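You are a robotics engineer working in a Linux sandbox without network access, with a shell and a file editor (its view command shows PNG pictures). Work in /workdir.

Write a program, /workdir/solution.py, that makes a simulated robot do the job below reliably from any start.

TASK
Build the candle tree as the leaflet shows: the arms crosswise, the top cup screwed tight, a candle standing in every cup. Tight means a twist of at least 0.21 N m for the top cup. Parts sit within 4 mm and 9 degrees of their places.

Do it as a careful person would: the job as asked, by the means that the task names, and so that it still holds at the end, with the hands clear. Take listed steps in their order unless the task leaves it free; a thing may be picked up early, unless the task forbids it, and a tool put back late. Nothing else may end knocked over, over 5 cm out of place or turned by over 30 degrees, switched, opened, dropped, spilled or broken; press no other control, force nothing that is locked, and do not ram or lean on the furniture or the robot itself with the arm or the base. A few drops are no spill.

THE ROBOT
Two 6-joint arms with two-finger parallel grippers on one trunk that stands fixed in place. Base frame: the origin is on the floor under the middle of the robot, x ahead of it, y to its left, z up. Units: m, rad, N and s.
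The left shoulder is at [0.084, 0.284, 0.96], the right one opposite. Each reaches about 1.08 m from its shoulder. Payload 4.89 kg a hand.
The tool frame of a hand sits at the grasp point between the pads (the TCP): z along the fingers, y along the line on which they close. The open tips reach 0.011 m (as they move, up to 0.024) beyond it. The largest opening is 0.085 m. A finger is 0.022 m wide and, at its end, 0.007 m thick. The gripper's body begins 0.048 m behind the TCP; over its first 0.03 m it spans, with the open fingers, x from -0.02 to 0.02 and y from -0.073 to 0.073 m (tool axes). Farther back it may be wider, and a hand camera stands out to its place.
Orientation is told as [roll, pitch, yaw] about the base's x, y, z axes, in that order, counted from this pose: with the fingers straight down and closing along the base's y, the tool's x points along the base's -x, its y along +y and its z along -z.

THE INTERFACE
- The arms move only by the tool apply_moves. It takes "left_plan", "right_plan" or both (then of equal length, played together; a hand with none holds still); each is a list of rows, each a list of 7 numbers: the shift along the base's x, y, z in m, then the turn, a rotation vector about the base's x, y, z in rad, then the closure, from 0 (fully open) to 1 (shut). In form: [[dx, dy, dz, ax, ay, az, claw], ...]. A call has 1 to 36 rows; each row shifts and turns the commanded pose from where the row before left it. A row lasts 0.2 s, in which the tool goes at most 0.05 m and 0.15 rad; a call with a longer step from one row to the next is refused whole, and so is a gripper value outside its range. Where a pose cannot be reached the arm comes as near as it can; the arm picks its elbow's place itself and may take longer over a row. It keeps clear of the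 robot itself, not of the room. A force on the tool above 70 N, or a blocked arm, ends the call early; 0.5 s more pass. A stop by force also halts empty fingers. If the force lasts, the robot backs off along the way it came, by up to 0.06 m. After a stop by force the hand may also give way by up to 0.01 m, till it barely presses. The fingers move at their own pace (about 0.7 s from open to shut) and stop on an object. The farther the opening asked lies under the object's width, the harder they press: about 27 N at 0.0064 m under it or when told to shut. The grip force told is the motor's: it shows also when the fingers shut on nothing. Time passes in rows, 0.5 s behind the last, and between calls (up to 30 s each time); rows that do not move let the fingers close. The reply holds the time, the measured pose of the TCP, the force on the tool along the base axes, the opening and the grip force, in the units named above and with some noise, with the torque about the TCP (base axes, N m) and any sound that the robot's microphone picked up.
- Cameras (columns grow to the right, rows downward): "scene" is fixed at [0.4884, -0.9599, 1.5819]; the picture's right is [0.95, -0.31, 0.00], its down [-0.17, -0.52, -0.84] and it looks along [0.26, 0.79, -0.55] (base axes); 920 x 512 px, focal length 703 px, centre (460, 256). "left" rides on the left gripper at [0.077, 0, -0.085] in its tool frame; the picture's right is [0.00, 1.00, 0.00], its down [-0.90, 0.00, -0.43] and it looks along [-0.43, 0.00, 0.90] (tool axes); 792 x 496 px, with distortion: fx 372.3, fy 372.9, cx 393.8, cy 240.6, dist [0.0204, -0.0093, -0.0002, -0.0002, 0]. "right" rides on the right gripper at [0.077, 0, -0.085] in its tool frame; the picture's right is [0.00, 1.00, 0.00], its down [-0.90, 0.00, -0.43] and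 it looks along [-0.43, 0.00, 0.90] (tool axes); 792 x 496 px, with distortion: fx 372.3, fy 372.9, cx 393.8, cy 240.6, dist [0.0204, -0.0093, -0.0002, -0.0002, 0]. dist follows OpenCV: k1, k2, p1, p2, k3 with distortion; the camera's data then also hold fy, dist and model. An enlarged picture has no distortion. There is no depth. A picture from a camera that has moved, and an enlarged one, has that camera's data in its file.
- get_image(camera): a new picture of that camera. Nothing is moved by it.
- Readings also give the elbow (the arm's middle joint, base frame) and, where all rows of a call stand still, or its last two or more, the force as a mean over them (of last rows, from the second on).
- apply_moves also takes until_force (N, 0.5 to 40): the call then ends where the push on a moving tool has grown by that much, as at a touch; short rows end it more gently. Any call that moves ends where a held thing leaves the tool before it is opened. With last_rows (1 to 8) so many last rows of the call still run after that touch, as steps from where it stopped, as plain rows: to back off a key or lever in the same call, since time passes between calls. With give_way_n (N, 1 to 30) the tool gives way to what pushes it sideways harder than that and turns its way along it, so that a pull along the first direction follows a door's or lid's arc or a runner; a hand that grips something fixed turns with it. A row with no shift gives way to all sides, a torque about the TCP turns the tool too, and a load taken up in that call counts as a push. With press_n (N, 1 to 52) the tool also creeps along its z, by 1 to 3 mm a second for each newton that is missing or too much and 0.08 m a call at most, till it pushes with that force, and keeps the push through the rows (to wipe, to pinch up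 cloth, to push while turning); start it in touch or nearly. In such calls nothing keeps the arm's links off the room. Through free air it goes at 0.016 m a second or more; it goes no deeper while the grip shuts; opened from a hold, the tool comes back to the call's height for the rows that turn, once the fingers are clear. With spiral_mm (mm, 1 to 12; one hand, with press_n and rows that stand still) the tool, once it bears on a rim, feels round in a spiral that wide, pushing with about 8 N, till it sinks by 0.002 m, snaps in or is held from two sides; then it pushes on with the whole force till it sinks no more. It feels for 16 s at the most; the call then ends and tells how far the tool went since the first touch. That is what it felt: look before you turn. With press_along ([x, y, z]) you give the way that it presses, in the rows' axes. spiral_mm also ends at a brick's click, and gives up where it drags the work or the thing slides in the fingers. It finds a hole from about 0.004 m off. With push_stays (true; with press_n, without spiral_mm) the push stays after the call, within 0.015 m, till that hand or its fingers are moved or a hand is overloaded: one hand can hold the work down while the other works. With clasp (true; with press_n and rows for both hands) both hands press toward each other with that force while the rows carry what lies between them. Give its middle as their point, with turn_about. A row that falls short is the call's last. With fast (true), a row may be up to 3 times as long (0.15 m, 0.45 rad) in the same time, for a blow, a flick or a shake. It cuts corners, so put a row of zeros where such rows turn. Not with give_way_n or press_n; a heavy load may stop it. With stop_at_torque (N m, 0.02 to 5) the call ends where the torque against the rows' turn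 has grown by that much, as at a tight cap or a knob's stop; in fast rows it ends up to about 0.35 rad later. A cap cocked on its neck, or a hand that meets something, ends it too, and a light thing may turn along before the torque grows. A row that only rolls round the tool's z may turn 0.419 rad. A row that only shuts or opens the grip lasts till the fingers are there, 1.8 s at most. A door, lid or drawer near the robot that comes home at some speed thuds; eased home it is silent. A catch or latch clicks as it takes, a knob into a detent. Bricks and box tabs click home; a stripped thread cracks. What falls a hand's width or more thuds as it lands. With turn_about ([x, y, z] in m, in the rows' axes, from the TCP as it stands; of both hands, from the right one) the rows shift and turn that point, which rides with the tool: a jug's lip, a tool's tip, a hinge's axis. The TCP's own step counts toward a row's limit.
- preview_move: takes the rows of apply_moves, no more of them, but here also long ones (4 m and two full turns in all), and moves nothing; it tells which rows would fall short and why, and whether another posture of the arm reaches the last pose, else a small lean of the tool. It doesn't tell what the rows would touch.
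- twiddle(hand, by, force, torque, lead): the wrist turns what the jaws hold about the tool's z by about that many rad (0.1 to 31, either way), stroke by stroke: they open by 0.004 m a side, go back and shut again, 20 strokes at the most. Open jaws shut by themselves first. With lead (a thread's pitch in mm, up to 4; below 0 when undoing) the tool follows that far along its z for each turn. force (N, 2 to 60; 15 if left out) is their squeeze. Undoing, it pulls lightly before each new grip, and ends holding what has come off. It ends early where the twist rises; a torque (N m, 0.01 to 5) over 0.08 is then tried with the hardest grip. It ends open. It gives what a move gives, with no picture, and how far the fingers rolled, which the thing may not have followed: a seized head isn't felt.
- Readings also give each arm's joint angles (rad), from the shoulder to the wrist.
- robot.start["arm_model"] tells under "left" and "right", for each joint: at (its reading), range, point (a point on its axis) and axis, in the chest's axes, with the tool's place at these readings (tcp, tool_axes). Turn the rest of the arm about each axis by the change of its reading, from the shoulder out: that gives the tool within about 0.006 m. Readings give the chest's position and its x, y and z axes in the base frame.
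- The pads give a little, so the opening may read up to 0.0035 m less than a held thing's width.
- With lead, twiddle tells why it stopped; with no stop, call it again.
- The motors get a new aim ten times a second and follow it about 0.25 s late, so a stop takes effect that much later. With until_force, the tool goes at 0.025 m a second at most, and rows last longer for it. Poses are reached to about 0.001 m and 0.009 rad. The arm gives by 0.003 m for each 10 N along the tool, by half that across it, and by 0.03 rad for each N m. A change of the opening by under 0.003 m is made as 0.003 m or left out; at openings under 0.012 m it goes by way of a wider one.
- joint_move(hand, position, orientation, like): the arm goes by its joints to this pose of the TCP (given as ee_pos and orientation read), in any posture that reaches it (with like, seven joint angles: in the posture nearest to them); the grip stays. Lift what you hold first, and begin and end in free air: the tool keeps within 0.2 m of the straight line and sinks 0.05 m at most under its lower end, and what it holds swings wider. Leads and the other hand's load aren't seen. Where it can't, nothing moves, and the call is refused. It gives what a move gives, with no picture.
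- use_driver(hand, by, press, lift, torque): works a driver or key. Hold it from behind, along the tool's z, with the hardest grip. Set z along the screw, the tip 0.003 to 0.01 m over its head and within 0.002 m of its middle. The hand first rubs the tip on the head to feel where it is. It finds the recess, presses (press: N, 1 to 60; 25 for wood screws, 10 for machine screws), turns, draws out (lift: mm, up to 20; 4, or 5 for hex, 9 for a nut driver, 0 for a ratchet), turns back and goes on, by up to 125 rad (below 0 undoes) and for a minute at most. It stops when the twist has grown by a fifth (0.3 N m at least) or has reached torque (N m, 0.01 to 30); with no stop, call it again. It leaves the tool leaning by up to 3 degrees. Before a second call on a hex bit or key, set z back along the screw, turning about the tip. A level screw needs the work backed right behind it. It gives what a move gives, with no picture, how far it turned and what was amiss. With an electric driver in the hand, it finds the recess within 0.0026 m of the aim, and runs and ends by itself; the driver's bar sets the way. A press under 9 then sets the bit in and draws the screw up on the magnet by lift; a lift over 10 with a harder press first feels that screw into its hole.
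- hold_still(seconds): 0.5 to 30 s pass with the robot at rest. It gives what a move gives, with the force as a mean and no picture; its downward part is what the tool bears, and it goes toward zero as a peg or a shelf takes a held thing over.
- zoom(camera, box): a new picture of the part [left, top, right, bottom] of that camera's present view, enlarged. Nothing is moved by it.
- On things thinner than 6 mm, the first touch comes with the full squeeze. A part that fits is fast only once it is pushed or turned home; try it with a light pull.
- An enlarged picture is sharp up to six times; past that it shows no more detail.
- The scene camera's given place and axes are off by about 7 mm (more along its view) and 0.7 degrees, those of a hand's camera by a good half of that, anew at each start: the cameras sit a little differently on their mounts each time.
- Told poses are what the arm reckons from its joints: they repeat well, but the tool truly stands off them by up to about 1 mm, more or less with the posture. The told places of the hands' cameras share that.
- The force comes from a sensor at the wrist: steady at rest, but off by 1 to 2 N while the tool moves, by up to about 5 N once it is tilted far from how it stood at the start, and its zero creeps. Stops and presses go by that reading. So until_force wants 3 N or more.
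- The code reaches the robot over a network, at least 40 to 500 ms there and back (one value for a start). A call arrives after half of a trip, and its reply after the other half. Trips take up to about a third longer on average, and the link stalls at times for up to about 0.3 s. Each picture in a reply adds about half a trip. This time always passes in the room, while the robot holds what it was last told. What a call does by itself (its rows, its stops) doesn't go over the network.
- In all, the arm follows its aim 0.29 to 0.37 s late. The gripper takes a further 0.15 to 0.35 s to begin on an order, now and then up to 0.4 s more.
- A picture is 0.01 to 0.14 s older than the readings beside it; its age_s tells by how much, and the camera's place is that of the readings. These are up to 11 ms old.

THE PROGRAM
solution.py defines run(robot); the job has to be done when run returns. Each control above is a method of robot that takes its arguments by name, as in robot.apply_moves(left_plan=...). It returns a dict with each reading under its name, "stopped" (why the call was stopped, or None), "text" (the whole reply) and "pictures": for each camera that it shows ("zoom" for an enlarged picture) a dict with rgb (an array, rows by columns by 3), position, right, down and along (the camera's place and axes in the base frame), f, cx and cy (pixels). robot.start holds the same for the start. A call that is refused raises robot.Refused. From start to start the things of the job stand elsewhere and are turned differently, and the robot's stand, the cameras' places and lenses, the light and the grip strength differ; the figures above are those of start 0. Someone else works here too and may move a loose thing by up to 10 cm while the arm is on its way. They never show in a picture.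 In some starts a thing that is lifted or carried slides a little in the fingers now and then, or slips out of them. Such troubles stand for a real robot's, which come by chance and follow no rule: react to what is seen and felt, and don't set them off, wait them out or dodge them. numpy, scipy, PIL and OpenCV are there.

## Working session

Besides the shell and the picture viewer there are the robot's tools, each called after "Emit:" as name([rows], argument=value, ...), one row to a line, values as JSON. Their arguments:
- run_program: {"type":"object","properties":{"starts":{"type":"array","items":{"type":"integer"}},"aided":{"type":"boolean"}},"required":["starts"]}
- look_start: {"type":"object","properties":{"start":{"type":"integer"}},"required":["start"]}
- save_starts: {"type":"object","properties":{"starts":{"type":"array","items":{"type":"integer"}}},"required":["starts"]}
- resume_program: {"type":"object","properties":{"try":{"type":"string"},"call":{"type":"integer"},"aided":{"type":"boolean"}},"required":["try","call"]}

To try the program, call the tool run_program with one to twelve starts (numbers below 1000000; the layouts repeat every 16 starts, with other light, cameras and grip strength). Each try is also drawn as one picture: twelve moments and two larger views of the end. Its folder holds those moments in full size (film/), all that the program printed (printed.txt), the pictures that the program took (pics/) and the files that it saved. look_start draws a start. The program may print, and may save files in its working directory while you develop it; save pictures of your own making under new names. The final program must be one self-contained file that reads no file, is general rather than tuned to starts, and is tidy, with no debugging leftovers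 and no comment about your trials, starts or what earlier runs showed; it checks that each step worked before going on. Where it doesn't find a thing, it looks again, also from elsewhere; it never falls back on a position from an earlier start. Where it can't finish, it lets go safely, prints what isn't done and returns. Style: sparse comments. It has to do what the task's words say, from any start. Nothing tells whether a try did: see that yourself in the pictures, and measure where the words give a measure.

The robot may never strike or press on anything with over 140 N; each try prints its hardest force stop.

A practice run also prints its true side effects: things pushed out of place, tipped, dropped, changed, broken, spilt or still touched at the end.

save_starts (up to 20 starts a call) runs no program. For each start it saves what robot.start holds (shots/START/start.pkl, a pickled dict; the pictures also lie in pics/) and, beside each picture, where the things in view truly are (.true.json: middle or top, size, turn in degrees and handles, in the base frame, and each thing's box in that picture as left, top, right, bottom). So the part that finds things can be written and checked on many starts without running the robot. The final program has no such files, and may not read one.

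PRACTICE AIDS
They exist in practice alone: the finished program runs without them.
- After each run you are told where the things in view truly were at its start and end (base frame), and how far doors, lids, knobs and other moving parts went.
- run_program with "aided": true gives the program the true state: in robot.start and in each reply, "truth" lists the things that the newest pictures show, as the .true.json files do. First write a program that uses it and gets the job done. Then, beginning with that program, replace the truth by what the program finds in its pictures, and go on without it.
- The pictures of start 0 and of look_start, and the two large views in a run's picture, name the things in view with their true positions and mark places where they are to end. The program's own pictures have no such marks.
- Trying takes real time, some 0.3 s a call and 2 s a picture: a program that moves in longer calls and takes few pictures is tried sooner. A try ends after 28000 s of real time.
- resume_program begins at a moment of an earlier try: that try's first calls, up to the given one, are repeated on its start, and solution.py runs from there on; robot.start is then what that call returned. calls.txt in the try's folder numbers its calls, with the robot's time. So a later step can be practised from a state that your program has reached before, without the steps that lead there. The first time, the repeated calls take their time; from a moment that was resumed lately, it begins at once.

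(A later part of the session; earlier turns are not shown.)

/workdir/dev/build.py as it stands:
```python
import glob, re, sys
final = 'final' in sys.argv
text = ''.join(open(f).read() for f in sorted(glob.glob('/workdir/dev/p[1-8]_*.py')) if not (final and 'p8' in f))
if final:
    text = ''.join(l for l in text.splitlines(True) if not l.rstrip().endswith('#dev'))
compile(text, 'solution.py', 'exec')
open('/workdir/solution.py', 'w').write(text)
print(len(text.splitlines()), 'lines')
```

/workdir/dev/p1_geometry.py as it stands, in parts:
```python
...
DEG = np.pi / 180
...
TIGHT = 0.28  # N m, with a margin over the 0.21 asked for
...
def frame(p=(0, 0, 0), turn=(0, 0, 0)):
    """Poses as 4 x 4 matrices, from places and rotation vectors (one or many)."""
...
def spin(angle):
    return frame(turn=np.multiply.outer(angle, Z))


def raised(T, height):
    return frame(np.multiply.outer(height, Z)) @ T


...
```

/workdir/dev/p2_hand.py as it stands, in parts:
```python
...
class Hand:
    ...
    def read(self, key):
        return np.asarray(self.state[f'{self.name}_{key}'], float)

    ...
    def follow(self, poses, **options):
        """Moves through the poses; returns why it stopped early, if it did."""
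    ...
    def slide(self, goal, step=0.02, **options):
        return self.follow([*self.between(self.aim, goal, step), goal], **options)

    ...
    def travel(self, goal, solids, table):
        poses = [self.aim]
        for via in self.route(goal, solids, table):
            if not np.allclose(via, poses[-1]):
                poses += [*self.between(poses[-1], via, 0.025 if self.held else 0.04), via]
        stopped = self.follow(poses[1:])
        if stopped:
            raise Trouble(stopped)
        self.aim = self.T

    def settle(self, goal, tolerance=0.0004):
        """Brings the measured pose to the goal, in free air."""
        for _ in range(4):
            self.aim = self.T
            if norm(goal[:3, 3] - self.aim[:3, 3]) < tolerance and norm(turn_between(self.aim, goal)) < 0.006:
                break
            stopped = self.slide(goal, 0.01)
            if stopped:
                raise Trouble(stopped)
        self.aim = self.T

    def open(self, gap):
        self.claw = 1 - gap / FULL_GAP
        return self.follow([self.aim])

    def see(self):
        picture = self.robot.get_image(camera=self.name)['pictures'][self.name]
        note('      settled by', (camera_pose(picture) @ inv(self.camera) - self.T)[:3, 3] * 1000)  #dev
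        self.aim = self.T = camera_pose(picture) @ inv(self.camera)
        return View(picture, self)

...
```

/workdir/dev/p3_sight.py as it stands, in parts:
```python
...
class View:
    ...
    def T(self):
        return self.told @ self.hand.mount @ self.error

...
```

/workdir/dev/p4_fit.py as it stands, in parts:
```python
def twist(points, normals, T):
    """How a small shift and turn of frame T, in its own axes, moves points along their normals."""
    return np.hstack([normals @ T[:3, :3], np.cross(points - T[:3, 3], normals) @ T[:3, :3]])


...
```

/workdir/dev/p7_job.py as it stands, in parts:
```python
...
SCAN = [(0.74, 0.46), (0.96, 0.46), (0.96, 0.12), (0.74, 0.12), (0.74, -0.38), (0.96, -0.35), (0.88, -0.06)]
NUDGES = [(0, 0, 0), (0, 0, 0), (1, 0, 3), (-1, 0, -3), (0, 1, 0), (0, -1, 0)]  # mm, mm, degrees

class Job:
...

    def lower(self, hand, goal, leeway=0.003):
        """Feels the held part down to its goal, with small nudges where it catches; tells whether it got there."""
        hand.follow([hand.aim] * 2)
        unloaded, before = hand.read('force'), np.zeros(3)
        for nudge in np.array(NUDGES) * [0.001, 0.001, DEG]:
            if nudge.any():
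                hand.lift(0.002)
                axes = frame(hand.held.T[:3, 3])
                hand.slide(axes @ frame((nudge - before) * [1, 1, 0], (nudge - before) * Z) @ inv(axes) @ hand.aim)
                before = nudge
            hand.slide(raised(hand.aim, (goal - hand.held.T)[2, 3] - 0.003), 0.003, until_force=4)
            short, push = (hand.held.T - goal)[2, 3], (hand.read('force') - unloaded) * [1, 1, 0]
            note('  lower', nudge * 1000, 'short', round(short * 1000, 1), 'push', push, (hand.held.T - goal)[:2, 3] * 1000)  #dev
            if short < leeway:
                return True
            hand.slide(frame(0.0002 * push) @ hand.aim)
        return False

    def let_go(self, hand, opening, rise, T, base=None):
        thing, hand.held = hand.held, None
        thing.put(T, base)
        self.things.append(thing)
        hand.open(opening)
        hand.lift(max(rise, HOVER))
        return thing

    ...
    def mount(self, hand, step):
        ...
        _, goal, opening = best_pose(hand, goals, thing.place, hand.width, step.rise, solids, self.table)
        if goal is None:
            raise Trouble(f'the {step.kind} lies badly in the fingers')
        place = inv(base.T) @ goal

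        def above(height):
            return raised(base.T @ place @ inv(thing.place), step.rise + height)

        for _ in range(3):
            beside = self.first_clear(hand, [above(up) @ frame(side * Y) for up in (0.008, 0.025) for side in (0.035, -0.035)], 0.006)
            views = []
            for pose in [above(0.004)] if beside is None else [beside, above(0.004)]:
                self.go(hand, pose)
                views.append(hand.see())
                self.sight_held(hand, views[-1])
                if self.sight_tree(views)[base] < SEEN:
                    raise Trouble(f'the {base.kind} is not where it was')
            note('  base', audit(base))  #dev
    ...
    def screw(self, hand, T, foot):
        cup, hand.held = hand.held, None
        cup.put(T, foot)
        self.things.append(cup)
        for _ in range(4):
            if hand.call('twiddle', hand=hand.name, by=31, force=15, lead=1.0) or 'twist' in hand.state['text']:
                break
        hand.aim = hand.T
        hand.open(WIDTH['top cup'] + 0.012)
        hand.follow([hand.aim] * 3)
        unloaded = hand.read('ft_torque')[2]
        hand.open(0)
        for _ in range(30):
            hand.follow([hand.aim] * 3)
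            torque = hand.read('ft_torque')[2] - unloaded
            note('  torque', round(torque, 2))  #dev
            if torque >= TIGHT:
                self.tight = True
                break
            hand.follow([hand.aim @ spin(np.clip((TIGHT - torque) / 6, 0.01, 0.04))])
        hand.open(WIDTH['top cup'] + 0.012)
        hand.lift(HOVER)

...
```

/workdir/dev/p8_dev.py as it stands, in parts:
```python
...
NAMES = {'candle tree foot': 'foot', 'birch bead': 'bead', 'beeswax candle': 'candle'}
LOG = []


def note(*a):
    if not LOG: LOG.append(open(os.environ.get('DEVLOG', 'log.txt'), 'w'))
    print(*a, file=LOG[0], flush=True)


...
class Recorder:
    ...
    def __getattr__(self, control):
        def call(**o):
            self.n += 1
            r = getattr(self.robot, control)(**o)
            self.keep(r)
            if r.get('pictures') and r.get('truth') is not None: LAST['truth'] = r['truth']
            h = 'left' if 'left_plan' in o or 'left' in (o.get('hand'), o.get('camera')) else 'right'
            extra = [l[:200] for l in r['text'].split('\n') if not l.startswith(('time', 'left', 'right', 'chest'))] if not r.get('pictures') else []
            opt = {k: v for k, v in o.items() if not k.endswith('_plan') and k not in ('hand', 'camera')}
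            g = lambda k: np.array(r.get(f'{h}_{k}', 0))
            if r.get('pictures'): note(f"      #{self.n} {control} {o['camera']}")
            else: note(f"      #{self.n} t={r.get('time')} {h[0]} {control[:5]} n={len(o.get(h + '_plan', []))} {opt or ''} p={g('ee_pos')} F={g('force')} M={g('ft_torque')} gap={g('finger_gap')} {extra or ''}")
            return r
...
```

```bash
cd /workdir; grep -v "^      " runs/013_start9/log.txt | cut -c1-230 | head -150; grep "settled by" runs/013_start9/log.txt | head -30 | cut -c17- | tr '\n' ' '
```

```text
find leaflet [(0.73, array([1.182, 0.223, 0.851]), 0), (0.54, array([1.184, 0.278, 0.851]), 0)]
find long arm [(0.79, array([0.684, 0.443, 0.745]), 0), (0.52, array([0.683, 0.441, 0.76 ]), 180)]
find medium arm [(0.8, array([0.733, 0.431, 0.745]), 0), (0.8, array([0.733, 0.431, 0.745]), 0)]
find short arm [(0.78, array([0.856, 0.388, 0.745]), 0), (0.54, array([0.964, 0.845, 0.754]), 90)]
find candle [(0.62, array([ 0.802, -0.205,  0.784]), 0), (0.57, array([ 0.858, -0.177,  0.784]), 0), (0.4, array([ 0.866, -0.132,  0.784]), 0)]
find top cup [(0.74, array([ 0.84 , -0.316,  0.757]), 0), (0.66, array([ 0.841, -0.316,  0.757]), 180)]
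find bead [(0.76, array([1.008, 0.475, 0.753]), 0), (0.73, array([0.819, 0.569, 0.753]), 0), (0.66, array([1.006, 0.475, 0.755]), 90)]
calibrated 0.7396072362163462 [ 0.58 -0.43] [1.3  0.77] [array([ 5.705,  0.502,  0.552, -9.721, -5.695, -5.441]), array([ 1.385, -0.68 ,  2.394, -0.713, -8.962, -1.81 ])]
things [('foot', [0.736, 0.09, 0.74], 5, 0), ('leaflet', [1.07, 0.227, 0.74], -92, 0), ('long arm', [0.685, 0.443, 0.74], 91, 0), ('medium arm', [0.733, 0.431, 0.74], 90, 0), ('short arm', [0.856, 0.388, 0.739], 47, 0), ('candle',
site [0. 0.] 0 5.006988631321843
take bead left 0.042 tilt 42 0.052000000000000005 [0.777 0.218 0.74 ] 
  loose bead 0.68 [-0.557  0.556  0.352] -0.0 [err [-0.3  0.6  0.1] lean 0.0 true 0]
  loose bead 0.73 [-0.527  0.084 -0.005] 0.0 [err [-0.8  0.6  0.1] lean 0.0 true 0]
  held bead 0.72 [ 0.073 -0.021  0.327] [-0.002 -0.123  0.009] [err [-1.4  0.3 -0.3] lean 0.2 true 0]
  tree [('foot', 0.68, [-0.3, 0.2, -0.1], 0.0)]
  held bead 0.71 [-0.012 -0.001 -0.014] [-0.002 -0.387  0.01 ] [err [-0.9  0.5  0.5] lean 0.6 true 0]
  tree [('foot', 0.71, [-0.0, 0.1, 0.1], 0.0)]
  base [err [-0.3  0.5  0.1] yaw -1.0 lean 0.1 true 0]
  lower [0. 0. 0.] short 96.0 push [ 0.  -0.2  0. ] [-0.175 -0.132]
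  lower [0. 0. 0.] short 89.7 push [ 0.4 -0.2  0. ] [-0.275  0.068]
  lower [ 1.    0.   52.36] short 0.0 push [ 0.4 -0.4  0. ] [ 1.043 -0.437]
  tree [('foot', 0.7, [0.3, 0.1, -0.1], -0.0), ('bead', 0.65, [0.1, -0.5, 0.1], -0.0)]
  placed 0.65 [err [ 0.  -0.  -0.3] lean 0.1 true 0]
take long arm left 0.041 tilt 0 0.041999999999999996 [0.685 0.443 0.74 ] 
  loose long arm 0.8 [-0.533  0.495  0.079] -0.0 [err [-1.   0.3  0.2] yaw 0.5 lean 0.1 true 0]
  loose long arm 0.8 [0.449 0.156 0.035] 0.0 [err [-0.5  0.5  0.2] yaw 0.5 lean 0.1 true 0]
  held long arm 0.79 [-0.002  0.006  0.499] [-0.026 -0.444 -0.002] [err [ 0.2  0.1 -0.7] yaw -0.1 lean 0.9 true 1]
  tree [('foot', 0.73, [-0.3, 0.0, -0.0], 0.0), ('bead', 0.53, [-0.1, -0.3, 0.0], 0.0)]
  held long arm 0.79 [0.498 0.012 0.706] [-0.007 -3.018  0.059] [err [ 0.8  0.8 -1.7] yaw -0.1 lean 3.3 true 3]
  tree [('foot', 0.77, [0.1, 0.0, -0.1], 0.0), ('bead', 0.53, [-0.1, -0.1, 0.0], -0.0)]
  base [err [-0.3  0.6 -0. ] yaw -1.0 lean 0.1 true 0]
  lower [0. 0. 0.] short 83.8 push [ 0.3  0.2 -0. ] [0.204 0.042]
  lower [0. 0. 0.] short 80.7 push [ 0.5  0.2 -0. ] [ 0.256 -0.153]
  lower [ 1.    0.   52.36] short -0.9 push [-0.2  0.3  0. ] [0.584 0.192]
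  tree [('foot', 0.78, [0.1, 0.1, 0.0], 0.0), ('bead', 0.48, [0.0, -0.1, -0.0], -0.0), ('long arm', 0.8, [0.2, -0.1, -0.0], 3.2)]
  placed 0.8 [err [-0.   0.5  0. ] yaw 0.3 lean 0.1 true 0]
take bead left 0.043 tilt 36 0.052000000000000005 [1.008 0.475 0.739] 
  loose bead 0.68 [-0.359  0.237  0.396] 0.0 [err [-0.3  0.4 -0.2] lean 0.0 true 0]
  loose bead 0.72 [-0.584  0.273  0.088] -0.0 [err [-0.9  0.7 -0.1] lean 0.0 true 0]
  held bead 0.68 [-0.227  0.121  0.036] [ 0.004 -0.522 -0.017] [err [-0.9  0.4  0.3] lean 0.4 true 0]
  tree [('foot', 0.73, [-0.0, -0.1, 0.1], 0.0), ('bead', 0.42, [0.1, 0.5, -0.0], 0.0), ('long arm', 0.75, [0.0, -0.0, 0.0], 0.1)]
  held bead 0.67 [-0.055  0.016 -0.036] [ 0.001  0.013 -0.004] [err [-0.9  0.7 -0.3] lean 0.6 true 0]
  tree [('foot', 0.75, [-0.2, 0.1, 0.1], 0.0), ('bead', 0.57, [0.1, 0.2, 0.0], -0.0), ('long arm', 0.78, [-0.1, 0.1, 0.1], -0.0)]
  base [err [-0.4  0.6  0.2] yaw -0.9 lean 0.1 true 0]
  lower [0. 0. 0.] short 0.0 push [-0.3 -0.2  0. ] [ 0.056 -0.386]
  tree [('foot', 0.73, [-0.0, -0.1, 0.0], 0.0), ('bead', 0.45, [0.0, 0.0, 0.0], 0.0), ('long arm', 0.77, [0.2, -0.0, -0.1], 0.0), ('bead', 0.71, [0.0, -0.4, 0.2], -0.0)]
  placed 0.71 [err [-0.5  0.2 -0. ] lean 0.1 true 0]
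take medium arm left 0.045 tilt 12 0.048 [0.733 0.431 0.74 ] 
  loose medium arm 0.8 [-0.561  0.46  -0.063] -0.0 [err [-0.4  0.3  0. ] yaw -0.5 lean 0.1 true 0]
  loose medium arm 0.79 [0.048 0.197 0.129] 0.0 [err [-0.3  0.5  0.1] yaw -0.4 lean 0.1 true 0]
  held medium arm 0.79 [-0.058  0.049  0.171] [ 0.002 -0.454  0.103] [err [-0.1 -0.1  0. ] yaw -0.1 lean 1.0 true 1]
  tree [('foot', 0.72, [0.1, -0.6, 0.0], 0.0), ('bead', 0.4, [-0.1, -0.0, 0.0], -0.0), ('long arm', 0.79, [-0.3, -0.1, 0.1], 0.0), ('bead', 0.65, [-0.1, 0.0, 0.0], -0.0)]
  held medium arm 0.79 [ 0.018 -0.005  0.04 ] [ 0.002 -0.034  0.007] [err [-0.2  0.7 -0.3] yaw -0.0 lean 0.6 true 0]
  tree [('foot', 0.76, [0.1, 0.1, 0.1], 0.0), ('bead', 0.41, [-0.1, -0.1, 0.0], 0.0), ('long arm', 0.81, [-0.0, 0.0, 0.0], -0.0), ('bead', 0.68, [0.0, -0.0, 0.1], -0.0)]
  base [err [-0.3  0.2  0.3] yaw -0.9 lean 0.1 true 0]
  lower [0. 0. 0.] short -0.1 push [-0.2  0.   0. ] [0.425 0.505]
  tree [('foot', 0.75, [0.1, -0.0, -0.0], 0.0), ('long arm', 0.81, [0.0, -0.1, 0.1], 0.0), ('bead', 0.43, [0.2, 0.0, 0.0], -0.0), ('medium arm', 0.8, [0.4, 0.2, 0.0], 0.4)]
  placed 0.8 [err [0.2 0.4 0.3] yaw 0.5 lean 0.1 true 0]
take bead left 0.05 tilt 0 0.052000000000000005 [0.819 0.57  0.739] 
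  loose bead 0.69 [0.35  0.114 0.269] -0.0 [err [ 0.7  0.7 -0.4] lean 0.0 true 0]
  loose bead 0.67 [-0.721 -0.168  0.304] -0.0 [err [-0.1  0.5 -0.1] lean 0.0 true 0]
  held bead 0.67 [ 0.564  0.079 -0.671] [-0.009 -0.256 -0.   ] [err [-0.5  1.1  0.8] lean 0.4 true 0]
  tree [('foot', 0.73, [0.0, 0.2, -0.1], 0.0), ('long arm', 0.79, [0.0, 0.0, -0.1], 0.0), ('bead', 0.45, [-0.3, -0.0, -0.0], 0.0), ('medium arm', 0.77, [0.1, 0.1, 0.1], 0.0)]
  held bead 0.67 [ 0.191  0.014 -0.239] [-0.004 -0.046  0.   ] [err [-1.1  0.2  1. ] lean 0.4 true 0]
  tree [('foot', 0.76, [0.0, -0.2, -0.1], 0.0), ('bead', 0.41, [-0.1, 0.0, -0.0], -0.0), ('long arm', 0.8, [-0.1, 0.0, 0.0], -0.0), ('bead', 0.6, [-0.2, 0.0, -0.0], -0.0), ('medium arm', 0.79, [0.0, 0.0, -0.1], -0.0)]
  base [err [-0.3  0.2  0.1] yaw -0.9 lean 0.1 true 0]
  lower [0. 0. 0.] short 0.9 push [0.3 0.1 0. ] [-0.009  0.366]
  tree [('foot', 0.75, [-0.1, -0.1, 0.1], 0.0), ('bead', 0.41, [-0.1, 0.1, -0.0], -0.0), ('long arm', 0.8, [-0.0, -0.0, -0.0], 0.1), ('bead', 0.5, [-0.1, -0.0, -0.0], -0.0), ('medium arm', 0.78, [-0.0, 0.0, -0.1], 0.2), ('bead', 0
  placed 0.71 [err [-0.1 -0.2 -0.1] lean 0.1 true 0]
take short arm left 0.049 tilt 0 0.048 [0.856 0.388 0.739] 
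  loose short arm 0.81 [-0.17   0.627  0.038] 0.0 [err [-0.2  1.  -0. ] yaw 0.4 lean 0.0 true 0]
  loose short arm 0.81 [ 0.075  0.136 -0.018] 0.0 [err [-0.2  1.2 -0.1] yaw 0.4 lean 0.0 true 0]
  held short arm 0.8 [ 0.231 -0.055  0.14 ] [-0.034 -0.298  0.004] [err [ 0.1  0.4 -0.3] yaw 0.2 lean 0.2 true 0]
  tree [('foot', 0.65, [0.1, 0.5, 0.1], 0.0), ('long arm', 0.61, [0.1, 0.2, 0.0], 0.0), ('bead', 0.37, [0.1, -0.1, 0.0], -0.0), ('medium arm', 0.78, [0.1, -0.0, 0.1], -0.0), ('bead', 0.66, [0.1, -0.2, 0.1], -0.0)]
  held short arm 0.8 [ 0.012  0.006 -0.045] [-0.032  0.057  0.024] [err [ 0.5  0.8 -0.7] yaw 0.2 lean 0.5 true 0]
  tree [('foot', 0.7, [-0.0, 0.0, -0.0], 0.0), ('long arm', 0.6, [-0.3, 0.5, -0.1], 0.5), ('bead', 0.37, [0.1, -0.1, 0.0], 0.0), ('medium arm', 0.8, [0.1, -0.0, 0.0], -0.0), ('bead', 0.68, [-0.1, 0.0, 0.1], -0.0)]
  base [err [-0.3  0.6  0.3] yaw -0.9 lean 0.1 true 0]
  lower [0. 0. 0.] short -0.7 push [-0.4  0.1  0. ] [0.216 0.254]
  tree [('foot', 0.77, [0.0, -0.0, -0.1], -0.0), ('bead', 0.36, [-0.0, -0.0, -0.0], -0.0), ('long arm', 0.6, [0.1, -0.6, -0.0], -0.6), ('medium arm', 0.8, [-0.2, -0.0, 0.0], 0.0), ('bead', 0.41, [0.1, -0.3, 0.0], -0.0), ('short ar
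  placed 0.81 [err [-0.2  0.8  0. ] yaw 0.2 lean 0.1 true 0]
take top cup right 0.05 tilt 0 0.05160000000000001 [ 0.84  -0.316  0.74 ] 
  loose top cup 0.76 [ 0.484 -0.088  0.084] -0.0 [err [ 1.  -0.3  0.6] lean 0.0 true 0]
  loose top cup 0.75 [0.062 0.01  0.121] 0.0 [err [ 1.  -0.2  0.7] lean 0.0 true 0]
  held top cup 0.75 [0.405 0.09  0.22 ] [-0.002 -0.631 -0.001] [err [ 1.1 -0.4  0.5] lean 1.3 true 0]
  tree [('foot', 0.71, [1.2, -0.8, 0.3], 0.0), ('bead', 0.37, [0.1, -0.1, 0.0], -0.0), ('long arm', 0.78, [0.4, -0.2, 0.3], 0.1), ('bead', 0.44, [0.5, 0.1, -0.0], 0.0), ('medium arm', 0.78, [-0.1, 0.2, -0.0], -0.0), ('bead', 0.49,
  held top cup 0.75 [ 0.039  0.013 -0.001] [-0.002  0.135 -0.   ] [err [ 1.2 -0.4  0.1] lean 0.4 true 0]
  tree [('foot', 0.76, [0.0, -0.0, 0.1], 0.0), ('bead', 0.37, [0.0, 0.0, -0.0], 0.0), ('long arm', 0.78, [0.0, 0.1, 0.0], -0.0), ('bead', 0.56, [0.1, 0.0, -0.0], 0.0), ('medium arm', 0.8, [0.0, 0.0, 0.1], 0.0), ('bead', 0.65, [0.1
  base [err [ 1.1 -0.2  0.6] yaw -0.9 lean 0.2 true 0]
  lower [0. 0. 0.] short -0.0 push [-1.7 -1.   0. ] [-1.333 -0.679]
  engage stopped in row 10 (right hand): the force on the tool changed by as much as was asked; the commanded pose now lies on the row's line, as far along as the tool got 0.0 [-2.4  0.8 -3.6]
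  torque -0.04
  torque 0.19
  torque 0.19
  torque 0.19
  torque 0.26
  torque 0.2
  torque 0.31
  tree [('foot', 0.74, [-0.4, -0.3, 0.0], -0.0), ('long arm', 0.68, [-0.1, 0.7, -0.0], -0.6), ('medium arm', 0.78, [-0.2, -0.1, 0.0], -1.1), ('bead', 0.45, [-0.1, 0.0, -0.0], -0.0), ('short arm', 0.78, [-0.1, -0.3, -0.1], -0.2), (
  placed 0.77 [err [ 0.7 -0.4  0.7] lean 0.1 true 0]
take candle left 0.05 tilt 0 0.04 [ 0.802 -0.037  0.746] 
  loose candle 0.74 [-0.121  0.339 -0.054] 0.0 [err [ 0.1 -0.2 -0.1] lean 0.0 true 0]
  loose candle 0.73 [-0.332  0.151 -0.14 ] 0.0 [err [-0.2 -0.  -0.3] lean 0.0 true 0]
  held candle 0.73 [-0.233  0.143  0.098] [-0.001 -0.663 -0.001] [err [ 0.7  0.1 -0.1] lean 0.7 true 0]
  tree [('foot', 0.59, [-0.8, 0.6, -0.3], -0.0), ('long arm', 0.78, [0.3, -0.1, -0.1], -0.3), ('medium arm', 0.49, [0.0, -0.0, 0.0], -0.0), ('short arm', 0.77, [0.2, 0.1, -0.2], -0.1)]
  held candle 0.73 [ 0.011 -0.021  0.144] [-0.    -0.034  0.   ] [err [ 0.5 -0.   0.2] lean 0.7 true 0]
  tree [('foot', 0.66, [-0.0, -0.0, -0.3], -0.0), ('long arm', 0.77, [0.1, -0.1, -0.1], -0.1), ('medium arm', 0.69, [0.1, -0.1, 0.0], -0.1), ('short arm', 0.81, [0.0, -0.1, -0.2], -0.2)]
  base [err [ 0.3  0.4 -0.1] yaw -0.4 lean 0.2 true 0]
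  lower [0. 0. 0.] short 0.1 push [ 0.4 -0.1  0. ] [ 0.247 -0.233]
  tree [('foot', 0.67, [0.0, 0.2, -0.1], -0.0), ('long arm', 0.69, [-0.2, 0.7, -0.1], -0.5), ('medium arm', 0.74, [-0.1, -0.1, -0.0], 0.1), ('short arm', 0.76, [-0.1, -0.0, -0.1], -0.1), ('candle', 0.74, [-0.3, -0.4, -0.1], -0.0)]
  placed 0.74 [err [ 0.   0.3 -1. ] lean 0.2 true 0]
take candle right 0.05 tilt 0 0.04 [ 0.802 -0.093  0.746] 
  loose candle 0.73 [ 0.345 -0.424 -0.06 ] 0.0 [err [ 0.5 -0.9 -0. ] lean 0.0 true 0]
  loose candle 0.75 [ 0.225  0.162 -0.045] 0.0 [err [ 0.8 -0.8 -0.1] lean 0.0 true 0]
  held candle 0.73 [ 0.058  0.351 -0.036] [-0.004 -0.682  0.007] [err [ 1.  -0.3 -0.1] lean 0.5 true 0]
  tree [('foot', 0.73, [0.4, -0.9, 0.1], 0.0), ('bead', 0.54, [-0.1, -0.2, -0.0], -0.0), ('long arm', 0.75, [0.2, -0.7, -0.0], 0.7), ('medium arm', 0.78, [0.1, 0.1, 0.1], -0.1)]
  held candle 0.74 [ 0.19   0.058 -0.121] [ 0.082 -0.02   0.007] [err [ 0.3 -0.6  0.2] lean 0.6 true 0]
  tree [('foot', 0.79, [-0.0, 0.1, 0.1], 0.0), ('bead', 0.66, [0.1, -0.2, 0.0], -0.0), ('long arm', 0.77, [-0.0, -0.2, 0.0], -0.1), ('medium arm', 0.79, [-0.0, 0.0, -0.0], 0.1)]
  base [err [ 0.8 -0.4 -0.1] yaw -0.3 lean 0.2 true 0]
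  lower [0. 0. 0.] short 11.9 push [0.4 0.6 0. ] [-0.057  0.269]
  lower [0. 0. 0.] short 0.7 push [-0.1  1.2  0. ] [-0.347  0.154]
  tree [('foot', 0.76, [-0.0, -0.3, 0.0], 0.0), ('long arm', 0.71, [-0.2, -0.2, -0.1], 0.1), ('medium arm', 0.77, [0.0, 0.1, -0.0], 0.2), ('short arm', 0.68, [0.3, 0.0, 0.1], 0.4), ('candle', 0.76, [-0.1, -0.4, -0.0], 0.0)]
  placed 0.76 [err [ 0.6 -0.8 -0.3] lean 0.2 true 0]
take candle right 0.05 tilt 0 0.04 [ 0.858 -0.064  0.746] 
  loose candle 0.73 [ 0.685 -0.208 -0.006] -0.0 [err [ 0.9 -0.6 -0.1] lean 0.0 true 0]
  loose candle 0.76 [-0.225  0.05   0.005] -0.0 [err [ 0.7 -0.6 -0.1] lean 0.0 true 0]
  held candle 0.74 [ 0.041  0.375 -0.326] [-0.113 -0.628 -0.02 ] [err [ 0.9 -0.4  0.3] lean 0.7 true 1]
  tree [('foot', 0.7, [-0.3, 0.4, 0.0], 0.0), ('bead', 0.48, [0.1, -0.0, 0.0], -0.0), ('long arm', 0.75, [-0.3, 0.2, -0.0], 0.1), ('bead', 0.52, [-0.4, -0.0, -0.0], 0.0), ('medium arm', 0.78, [-0.0, -0.1, 0.2], 0.1), ('bead', 0.56
  held candle 0.74 [ 0.199  0.032 -0.2  ] [ 0.004 -0.09  -0.001] [err [ 0.4 -0.7  0.1] lean 0.8 true 0]
  tree [('foot', 0.76, [0.2, -0.1, -0.3], 0.0), ('bead', 0.6, [0.1, 0.1, 0.0], 0.0), ('long arm', 0.8, [-0.2, 0.1, -0.2], -0.0), ('bead', 0.65, [-0.1, 0.0, -0.0], -0.0), ('medium arm', 0.79, [-0.0, -0.0, 0.2], 0.0), ('bead', 0.67,
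  base [err [ 0.5 -0.3  0.3] yaw -0.1 lean 0.1 true 0]
  lower [0. 0. 0.] short 0.3 push [0.1 0.8 0. ] [0.291 0.326]
  tree [('foot', 0.73, [0.0, -0.2, 0.1], 0.0), ('bead', 0.49, [0.0, 0.0, 0.0], 0.0), ('long arm', 0.77, [-0.0, 0.0, -0.1], -0.0), ('bead', 0.52, [-0.0, 0.0, 0.0], -0.0), ('medium arm', 0.77, [-0.0, -0.1, 0.0], 0.0), ('bead', 0.56,
  placed 0.75 [err [ 0.8 -0.5 -0.1] lean 0.1 true 0]
take candle right 0.047 tilt 12 0.04 [ 0.858 -0.121  0.746] 
  loose candle 0.73 [ 0.19  -0.39  -0.048] -0.0 [err [ 0.4 -0.9 -0. ] lean 0.0 true 0]
  loose candle 0.75 [ 0.514  0.359 -0.007] 0.0 [err [ 1.  -0.6 -0. ] lean 0.0 true 0]
  held candle 0.72 [-0.336  0.153 -0.479] [-0.116 -0.604  0.154] [err [ 1.7 -0.  -0.2] lean 0.5 true 0]
  tree [('foot', 0.68, [0.6, 0.1, 0.2], 0.0), ('bead', 0.5, [-0.1, 0.3, -0.0], 0.0), ('long arm', 0.71, [0.6, -0.5, 0.3], 0.2), ('bead', 0.57, [-0.2, 0.1, -0.0], 0.0), ('medium arm', 0.76, [-0.2, 0.2, -0.1], 0.0), ('bead', 0.53, [
  held candle 0.73 [-0.014 -0.021  0.022] [-0.021  0.083  0.027] [err [ 0.5 -0.4  0.5] lean 0.6 true 1]
  tree [('foot', 0.76, [-0.2, -0.1, -0.0], -0.0), ('bead', 0.58, [-0.0, 0.1, -0.0], -0.0), ('long arm', 0.73, [0.3, -0.1, -0.1], -0.0), ('bead', 0.63, [0.1, 0.1, 0.0], -0.0), ('medium arm', 0.78, [-0.1, 0.0, 0.1], -0.1), ('bead', 
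  base [err [ 0.6 -0.3  0.5] yaw -0.2 lean 0.1 true 0]
  lower [0. 0. 0.] short 0.3 push [-0.2  0.2  0. ] [0.229 0.776]
  tree [('foot', 0.63, [0.2, 0.1, 0.1], -0.0), ('bead', 0.43, [-0.1, 0.0, -0.0], 0.0), ('long arm', 0.67, [-0.1, 0.1, -0.0], -0.1), ('bead', 0.43, [0.1, -0.0, 0.0], -0.0), ('medium arm', 0.75, [0.1, -0.1, 0.0], 0.0), ('bead', 0.5,
  placed 0.74 [err [ 1.2 -0.9 -0.1] lean 0.1 true 0]
take candle left 0.048 tilt 12 0.04 [ 0.802 -0.149  0.746] 
  loose candle 0.71 [-0.416  0.662 -0.13 ] 0.0 [err [-0.2 -0.1 -0.1] lean 0.0 true 0]
  loose candle 0.74 [ 0.727 -0.288  0.003] -0.0 [err [ 0.5 -0.3 -0.1] lean 0.0 true 0]
  held candle 0.72 [ 0.386 -0.031 -0.023] [-0.126 -0.526  0.156] [err [ 0.4  0.8 -0.1] lean 0.5 true 1]
  tree [('foot', 0.63, [-0.9, 0.8, -0.2], -0.0), ('long arm', 0.69, [-0.0, -0.1, -0.0], 0.2), ('medium arm', 0.74, [0.1, 0.0, -0.1], 0.0), ('bead', 0.49, [0.0, 0.0, 0.0], -0.0), ('short arm', 0.78, [-0.1, 0.1, -0.1], -0.1), ('top 
  held candle 0.73 [ 0.121 -0.06   0.051] [-0.058 -0.12   0.067] [err [0.1 0.5 0.6] lean 0.6 true 0]
 [0.074 0.186 0.418]  [ 0.492  0.04  -0.161]  [ 0.115 -0.162  0.294]  [ 0.499  0.082 -0.025]  [ 0.083 -0.174  0.697]  [ 0.024 -0.157  0.772]  [ 0.084 -0.61   0.154]  [ 1.851 -1.124  0.155]  [ 0.468 -0.432 -0.105]  [0.686 0.621 0.234]  [-0.094  0.136  0.215]  [-0.096 -0.049  0.38 ]  [-0.217  0.014  0.867]  [0.073 0.113 0.334]  [-0.038  0.316  0.222]  [-0.02   0.055  0.238]  [0.284 0.347 0.403]  [0.004 0.218 0.675]  [-0.225 -0.217  0.225]  [0.129 0.304 0.143]  [-0.013  0.083  0.565]  [ 0.143 -0.096  0.29 ]  [-0.046  0.122  0.082]  [ 0.17  -0.068  0.537]  [ 0.049  0.231 -0.169]  [-0.077  0.193  0.335]  [-0.019  0.171  0.241]  [ 0.016 -0.011  0.316]  [ 0.024 -0.19   0.243]  [0.029 0.297 0.303] 
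```

View /workdir/runs/013_start9/film.png

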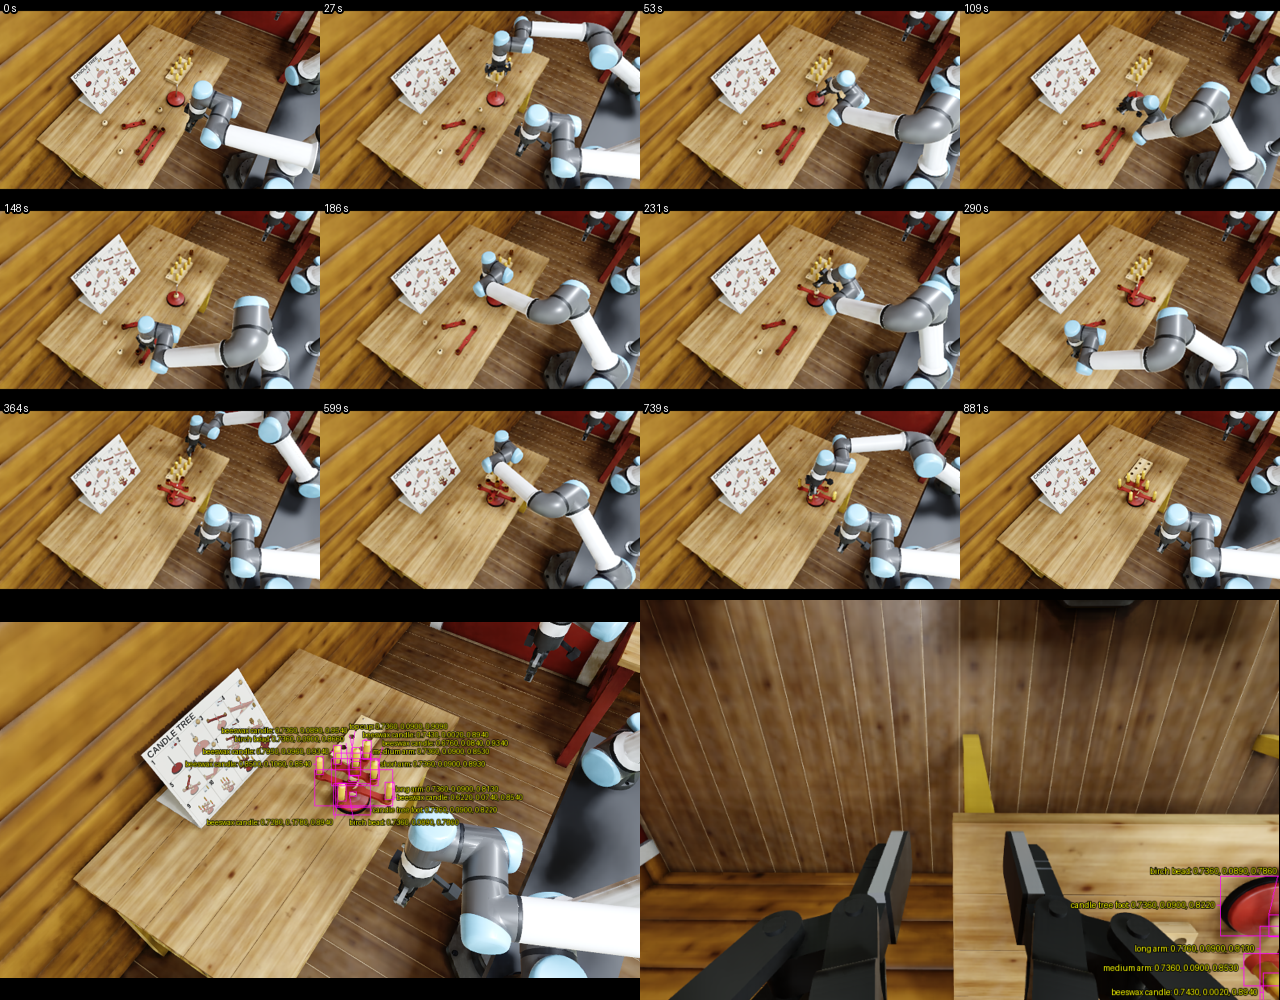

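```bash
cd /workdir; L=runs/013_start9/log.txt; grep -n "lower \[" $L | head -3; awk '/base \[err/{c++} c==1' $L | head -24 | cut -c1-260; echo ...; awk '/take top cup/{c++} c==1' $L | sed -n '20,75p' | cut -c1-250; ls -la --time-style=full-iso runs/013_start9/pics | awk '{print $7,$9}' | grep png | sed -n '1p;5p;10p;20p;30p;50p;70p;90p'; ls runs/013_start9/pics/*.png | wc -l
```

```text
92:  lower [0. 0. 0.] short 96.0 push [ 0.  -0.2  0. ] [-0.175 -0.132]
95:  lower [0. 0. 0.] short 89.7 push [ 0.4 -0.2  0. ] [-0.275  0.068]
100:  lower [ 1.    0.   52.36] short 0.0 push [ 0.4 -0.4  0. ] [ 1.043 -0.437]
  base [err [-0.3  0.5  0.1] yaw -1.0 lean 0.1 true 0]
      #51 t=114.5 l apply n=2  p=[0.73  0.092 0.939] F=[ 1.5 -1.2  0.4] M=[0.17 0.22 0.08] gap=0.0321 
      #52 t=115.6 l apply n=2  p=[0.729 0.091 0.94 ] F=[ 1.6 -1.   0. ] M=[0.15 0.18 0.06] gap=0.0321 
      #53 t=116.6 l apply n=2  p=[0.729 0.093 0.94 ] F=[ 1.5 -1.1  0.2] M=[0.17 0.19 0.04] gap=0.0321 
      #54 t=117.7 l apply n=2  p=[0.729 0.091 0.94 ] F=[ 1.1 -0.9  0.3] M=[0.15 0.17 0.05] gap=0.0321 
      #55 t=118.8 l apply n=2  p=[0.729 0.091 0.94 ] F=[ 1.5 -1.   0.1] M=[0.15 0.19 0.06] gap=0.0321 
      #56 t=122.9 l apply n=36 {'until_force': 4} p=[0.729 0.091 0.894] F=[ 1.5 -1.2  0.1] M=[0.17 0.18 0.07] gap=0.0321 ["stopped in row 18 (left hand): the force on the tool changed by as much as was asked; the commanded pose now lies on the row's line, as f
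  lower [0. 0. 0.] short 96.0 push [ 0.  -0.2  0. ] [-0.175 -0.132]
      #57 t=124.0 l apply n=2  p=[0.729 0.091 0.894] F=[ 1.3 -1.3  0. ] M=[0.19 0.15 0.08] gap=0.0321 
      #58 t=125.4 l apply n=34 {'until_force': 4} p=[0.729 0.092 0.888] F=[ 1.9 -1.2  0.2] M=[0.19 0.23 0.06] gap=0.0321 ["stopped in row 4 (left hand): the force on the tool changed by as much as was asked; the commanded pose now lies on the row's line, as fa
  lower [0. 0. 0.] short 89.7 push [ 0.4 -0.2  0. ] [-0.275  0.068]
      #59 t=126.5 l apply n=2  p=[0.729 0.092 0.888] F=[ 1.6 -1.1  0. ] M=[0.17 0.17 0.05] gap=0.0321 
      #60 t=127.6 l apply n=2  p=[0.729 0.091 0.89 ] F=[-0.2  0.8 -1. ] M=[0.22 0.18 0.1 ] gap=0.0321 
      #61 t=128.7 l apply n=2  p=[0.729 0.091 0.89 ] F=[-1.   2.3 -0.3] M=[0.19 0.14 0.09] gap=0.0321 
      #62 t=135.8 l apply n=33 {'until_force': 4} p=[0.73  0.091 0.798] F=[ 1.9 -1.4  0.6] M=[0.2  0.2  0.09] gap=0.0316 ["stopped in row 33 (left hand): the force on the tool changed by as much as was asked; the commanded pose now lies on the row's line, as f
  lower [ 1.    0.   52.36] short 0.0 push [ 0.4 -0.4  0. ] [ 1.043 -0.437]
      #63 t=137.3 l apply n=1  p=[0.73  0.091 0.798] F=[ 1.7 -1.3  0.5] M=[0.19 0.21 0.09] gap=0.0524 
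      #64 t=141.1 l apply n=16  p=[0.73  0.091 0.94 ] F=[ 1.4 -1.4 -0.4] M=[0.19 0.09 0.08] gap=0.0524 
      #65 get_image left
      settled by [0.004 0.218 0.675]
  tree [('foot', 0.7, [0.3, 0.1, -0.1], -0.0), ('bead', 0.65, [0.1, -0.5, 0.1], -0.0)]
  placed 0.65 [err [ 0.  -0.  -0.3] lean 0.1 true 0]
take long arm left 0.041 tilt 0 0.041999999999999996 [0.685 0.443 0.74 ] 
      #66 t=142.7 l apply n=1  p=[0.73  0.091 0.939] F=[ 1.4 -1.4 -0.4] M=[0.19 0.1  0.08] gap=0.0424 
...
      settled by [1.553 0.656 0.18 ]
  held top cup 0.75 [0.405 0.09  0.22 ] [-0.002 -0.631 -0.001] [err [ 1.1 -0.4  0.5] lean 1.3 true 0]
  tree [('foot', 0.71, [1.2, -0.8, 0.3], 0.0), ('bead', 0.37, [0.1, -0.1, 0.0], -0.0), ('long arm', 0.78, [0.4, -0.2, 0.3], 0.1), ('bead', 0.44, [0.5, 0.1, -0.0], 0.0), ('medium arm', 0.78, [-0.1, 0.2, -0.0], -0.0), ('bead', 0.49, [0.1, 0.6, -0.1], 0
      #206 t=376.3 r apply n=3  p=[0.734 0.09  0.943] F=[ 0.6 -0.5 -0.4] M=[0.08 0.1  0.01] gap=0.0316 
      #207 get_image right
      settled by [1.585 1.157 0.256]
  held top cup 0.75 [ 0.039  0.013 -0.001] [-0.002  0.135 -0.   ] [err [ 1.2 -0.4  0.1] lean 0.4 true 0]
  tree [('foot', 0.76, [0.0, -0.0, 0.1], 0.0), ('bead', 0.37, [0.0, 0.0, -0.0], 0.0), ('long arm', 0.78, [0.0, 0.1, 0.0], -0.0), ('bead', 0.56, [0.1, 0.0, -0.0], 0.0), ('medium arm', 0.8, [0.0, 0.0, 0.1], 0.0), ('bead', 0.65, [0.1, 0.2, -0.0], 0.0), 
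  base [err [ 1.1 -0.2  0.6] yaw -0.9 lean 0.2 true 0]
      #208 t=378.1 r apply n=2  p=[0.736 0.088 0.94 ] F=[ 0.  -0.5 -0.2] M=[ 0.08  0.02 -0.01] gap=0.0316 
      #209 t=379.2 r apply n=2  p=[0.737 0.09  0.939] F=[ 0.5 -0.5 -0.2] M=[0.07 0.07 0.  ] gap=0.0316 
      #210 t=380.2 r apply n=2  p=[0.738 0.09  0.94 ] F=[ 0.6 -0.4  0. ] M=[ 0.06  0.08 -0.01] gap=0.0316 
      #211 t=381.3 r apply n=2  p=[0.736 0.09  0.94 ] F=[ 0.2 -0.3 -0.4] M=[0.05 0.02 0.  ] gap=0.0316 
      #212 t=382.4 r apply n=2  p=[0.736 0.09  0.94 ] F=[ 0.2 -0.2 -0.3] M=[0.03 0.01 0.  ] gap=0.0316 
      #213 t=384.4 r apply n=7 {'until_force': 4} p=[0.736 0.089 0.925] F=[-1.5 -1.2  0.1] M=[-0.05  0.08  0.01] gap=0.0316 ["stopped in row 7 (right hand): the force on the tool changed by as much as was asked; the commanded pose now lies on the row
  lower [0. 0. 0.] short -0.0 push [-1.7 -1.   0. ] [-1.333 -0.679]
      #214 t=386.5 r apply n=36 {'press_n': 6} p=[0.736 0.09  0.925] F=[-4.3  0.   3.7] M=[-0.3  -0.01  0.03] gap=0.0316 
      #215 t=387.6 r apply n=2  p=[0.736 0.09  0.925] F=[-4.4  0.2  3.9] M=[-0.28 -0.03 -0.01] gap=0.0316 
      #216 t=390.1 r apply n=10 {'until_force': 9} p=[0.736 0.089 0.925] F=[-2.4  0.8 -3.6] M=[-0.04  0.04 -0.01] gap=0.0316 ["stopped in row 10 (right hand): the force on the tool changed by as much as was asked; the commanded pose now lies on the r
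  engage stopped in row 10 (right hand): the force on the tool changed by as much as was asked; the commanded pose now lies on the row's line, as far along as the tool got 0.0 [-2.4  0.8 -3.6]
      #217 t=391.2 r apply n=2  p=[0.736 0.089 0.925] F=[-2.4  1.7 -2.8] M=[-0.03  0.08 -0.02] gap=0.0316 
      #218 t=454.6 r twidd n=0 {'by': 31, 'force': 15, 'lead': 1.0} p=[0.735 0.089 0.923] F=[ 0.4 -0.5  0.4] M=[0.09 0.05 0.01] gap=0.0481 ['fingers rolled: 15.359', 'strokes: 6']
      #219 t=520.2 r twidd n=0 {'by': 31, 'force': 15, 'lead': 1.0} p=[0.736 0.09  0.921] F=[-0.1 -0.2  0.6] M=[ 0.04 -0.04  0.  ] gap=0.0481 ['fingers rolled: 15.708', 'strokes: 6']
      #220 t=565.8 r twidd n=0 {'by': 31, 'force': 15, 'lead': 1.0} p=[0.736 0.09  0.921] F=[ 0.5 -0.7  0.7] M=[0.11 0.06 0.  ] gap=0.0475 ['fingers rolled: 6.37', 'strokes: 5', 'stopped: it turns too hard, or the strokes slip, at about 0.53 N m']
      #221 t=567.1 r apply n=1  p=[0.736 0.09  0.921] F=[ 0.2 -0.6  0.6] M=[0.1  0.03 0.  ] gap=0.0435 
      #222 t=568.4 r apply n=3  p=[0.736 0.09  0.921] F=[ 0.3 -0.6  0.8] M=[0.1  0.02 0.  ] gap=0.0435 
      #223 t=570.2 r apply n=1  p=[0.736 0.09  0.921] F=[ 0.2 -0.6  0.9] M=[ 0.11  0.04 -0.03] gap=0.0316 
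      #224 t=571.5 r apply n=3  p=[0.736 0.09  0.921] F=[ 0.4 -0.6  0.6] M=[ 0.12  0.06 -0.04] gap=0.0316 
  torque -0.04
      #225 t=572.4 r apply n=1  p=[0.736 0.09  0.921] F=[-0.3 -0.2  0.7] M=[ 0.   -0.02  0.25] gap=0.0316 
      #226 t=573.7 r apply n=3  p=[0.736 0.09  0.921] F=[-0.3  0.2  0.6] M=[-0.04 -0.08  0.19] gap=0.0316 
  torque 0.19
      #227 t=574.6 r apply n=1  p=[0.736 0.09  0.921] F=[-0.6 -0.1  0.1] M=[ 0.02 -0.12  0.27] gap=0.0316 
      #228 t=575.8 r apply n=3  p=[0.736 0.09  0.921] F=[-0.5 -0.3  0. ] M=[ 0.06 -0.07  0.19] gap=0.0316 
  torque 0.19
      #229 t=576.7 r apply n=1  p=[0.736 0.09  0.921] F=[-0.3  0.1  0.3] M=[-0.04 -0.09  0.31] gap=0.0316 
      #230 t=578.0 r apply n=3  p=[0.736 0.09  0.921] F=[-0.4  0.1  0.5] M=[ 0.   -0.08  0.19] gap=0.0316 
  torque 0.19
      #231 t=579.0 r apply n=1  p=[0.736 0.09  0.921] F=[ 0.  -0.3  0.3] M=[ 0.02 -0.02  0.35] gap=0.0316 
      #232 t=580.2 r apply n=3  p=[0.736 0.09  0.921] F=[-0.2 -0.3  0.4] M=[ 0.03 -0.03  0.26] gap=0.0316 
  torque 0.26
      #233 t=581.2 r apply n=1  p=[0.736 0.09  0.921] F=[ 0.  -0.3  0.5] M=[ 0.02 -0.02  0.25] gap=0.0316 
      #234 t=582.6 r apply n=3  p=[0.736 0.09  0.921] F=[ 0.1 -0.1  0.4] M=[ 0.02 -0.01  0.2 ] gap=0.0316 
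  torque 0.2
      #235 t=583.5 r apply n=1  p=[0.736 0.09  0.921] F=[ 0.  -0.4  0.5] M=[ 0.02 -0.02  0.43] gap=0.0316 
      #236 t=584.8 r apply n=3  p=[0.736 0.09  0.921] F=[-0.1 -0.2  0.4] M=[ 0.01 -0.03  0.31] gap=0.0316 
  torque 0.31
      #237 t=586.1 r apply n=1  p=[0.736 0.09  0.921] F=[-0.1 -0.2  0.3] M=[ 0.02 -0.02  0.02] gap=0.0435 
      #238 t=588.1 r apply n=7  p=[0.736 0.089 0.97 ] F=[ 0.3 -0.5  0.7] M=[0.08 0.05 0.  ] gap=0.0435 
      #239 get_image right
      settled by [0.305 0.185 0.343]
  tree [('foot', 0.74, [-0.4, -0.3, 0.0], -0.0), ('long arm', 0.68, [-0.1, 0.7, -0.0], -0.6), ('medium arm', 0.78, [-0.2, -0.1, 0.0], -1.1), ('bead', 0.45, [-0.1, 0.0, -0.0], -0.0), ('short arm', 0.78, [-0.1, -0.3, -0.1], -0.2), ('top cup', 0.77, [-0
  placed 0.77 [err [ 0.7 -0.4  0.7] lean 0.1 true 0]
take candle left 0.05 tilt 0 0.04 [ 0.802 -0.037  0.746] 
      #240 t=589.9 l apply n=1  p=[0.42 0.42 1.05] F=[-1.   0.3 -0.1] M=[-0.05 -0.13  0.01] gap=0.04 
      #241 t=594.0 r apply n=17  p=[ 0.42 -0.42  1.05] F=[-0.4  0.1  0.2] M=[-0.02 -0.03 -0.02] gap=0.0435 
00:00:00.000000000 000_left.png
00:00:00.000000000 006_left.png
00:00:00.000000000 019_right.png
00:00:00.000000000 042_zoom.png
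00:00:00.000000000 116_left.png
00:00:00.000000000 223_left.png
00:00:00.000000000 364_right.png
00:00:00.000000000 467_right.png
92
```

```bash
cd /workdir; cat > dev/sub.py <<'EOF'
def sub(path, pairs):
    path = '/workdir/dev/' + path
    s = open(path).read()
    for a, b in pairs:
        assert s.count(a) >= 1, (path, a)
        s = s.replace(a, b)
    open(path, 'w').write(s)
def between(path, a, b, new):
    path = '/workdir/dev/' + path
    s = open(path).read()
    i = s.index(a); j = s.index(b, i) if b else len(s)
    open(path, 'w').write(s[:i] + new + s[j:])
EOF
python - <<'EOF'
exec(open('dev/sub.py').read())
sub('p2_hand.py', [
("stopped = self.follow(poses[1:])\n", "stopped = self.follow(poses[1:] + [goal] * 3)\n"),
("            stopped = self.slide(goal, 0.01)\n", "            stopped = self.follow([*self.between(self.aim, goal, 0.01)] + [goal] * 3)\n"),
("def settle(self, goal, tolerance=0.0004):", "def settle(self, goal, tolerance=0.0005):"),
("for _ in range(4):\n            self.aim = self.T", "for _ in range(3):\n            self.aim = self.T"),
])
between('p7_job.py', '    def lower(', '    def let_go', '''    def lower(self, hand, goal, leeway=0.003):
        """Feels the held part down to its goal, with small nudges where it catches; tells whether it got there."""
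        short, nudges = np.inf, iter(np.diff(NUDGES, axis=0) * [0.001, 0.001, DEG])
        for _ in range(12):
            hand.slide(raised(hand.aim, (goal - hand.held.T)[2, 3] - 0.003), 0.003, until_force=4)
            before, short = short, (hand.held.T - goal)[2, 3]
            note('  lower short', round(short * 1000, 1), (hand.held.T - goal)[:2, 3] * 1000)  #dev
            if short < leeway:
                return True
            if before - short < 0.0015:
                nudge, axes = next(nudges, None), frame(hand.held.T[:3, 3])
                if nudge is None:
                    break
                hand.follow([raised(hand.aim, 0.002), axes @ frame([*nudge[:2], 0.002], nudge[2] * Z) @ inv(axes) @ hand.aim])
        return False

''')
sub('p7_job.py', [("NUDGES = [(0, 0, 0), (0, 0, 0), (1, 0, 3)", "NUDGES = [(0, 0, 0), (1, 0, 3)"),
('''        hand.follow([hand.aim] * 3)
        unloaded = hand.read('ft_torque')[2]
        hand.open(0)
        for _ in range(30):
            hand.follow([hand.aim] * 3)
            torque = hand.read('ft_torque')[2] - unloaded
            note('  torque', round(torque, 2))  #dev
            if torque >= TIGHT:
                self.tight = True
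                break
            hand.follow([hand.aim @ spin(np.clip((TIGHT - torque) / 6, 0.01, 0.04))])
''', '''        unloaded = np.mean([hand.twist(0) for _ in range(4)])
        hand.open(0)
        torques = [0, 0]
        while len(torques) < 20 and min(torques[-2:]) < TIGHT:
            torques.append(hand.twist(np.clip((TIGHT - torques[-1]) / 6, 0.012, 0.04)) - unloaded)
        note('  torques', np.array(torques), unloaded)  #dev
        self.tight = min(torques[-2:]) >= TIGHT
''')])
sub('p2_hand.py', [('    def see(self):', '''    def twist(self, angle):
        """Rolls the tool a little; returns the torque about the vertical."""
        self.follow([self.aim @ spin(angle)])
        return self.read('ft_torque')[2]

    def see(self):''')])
sub('p8_dev.py', [('''note(f"      #{self.n} {control} {o['camera']}")''', '''note(f"      #{self.n} {control} {o['camera']} wall {time.time() - T0:.0f} cpu {time.process_time():.0f}")'''), ("LOG = []", "LOG = []\nT0 = time.time()")])
EOF
python dev/build.py
```

```text
1457 lines
```

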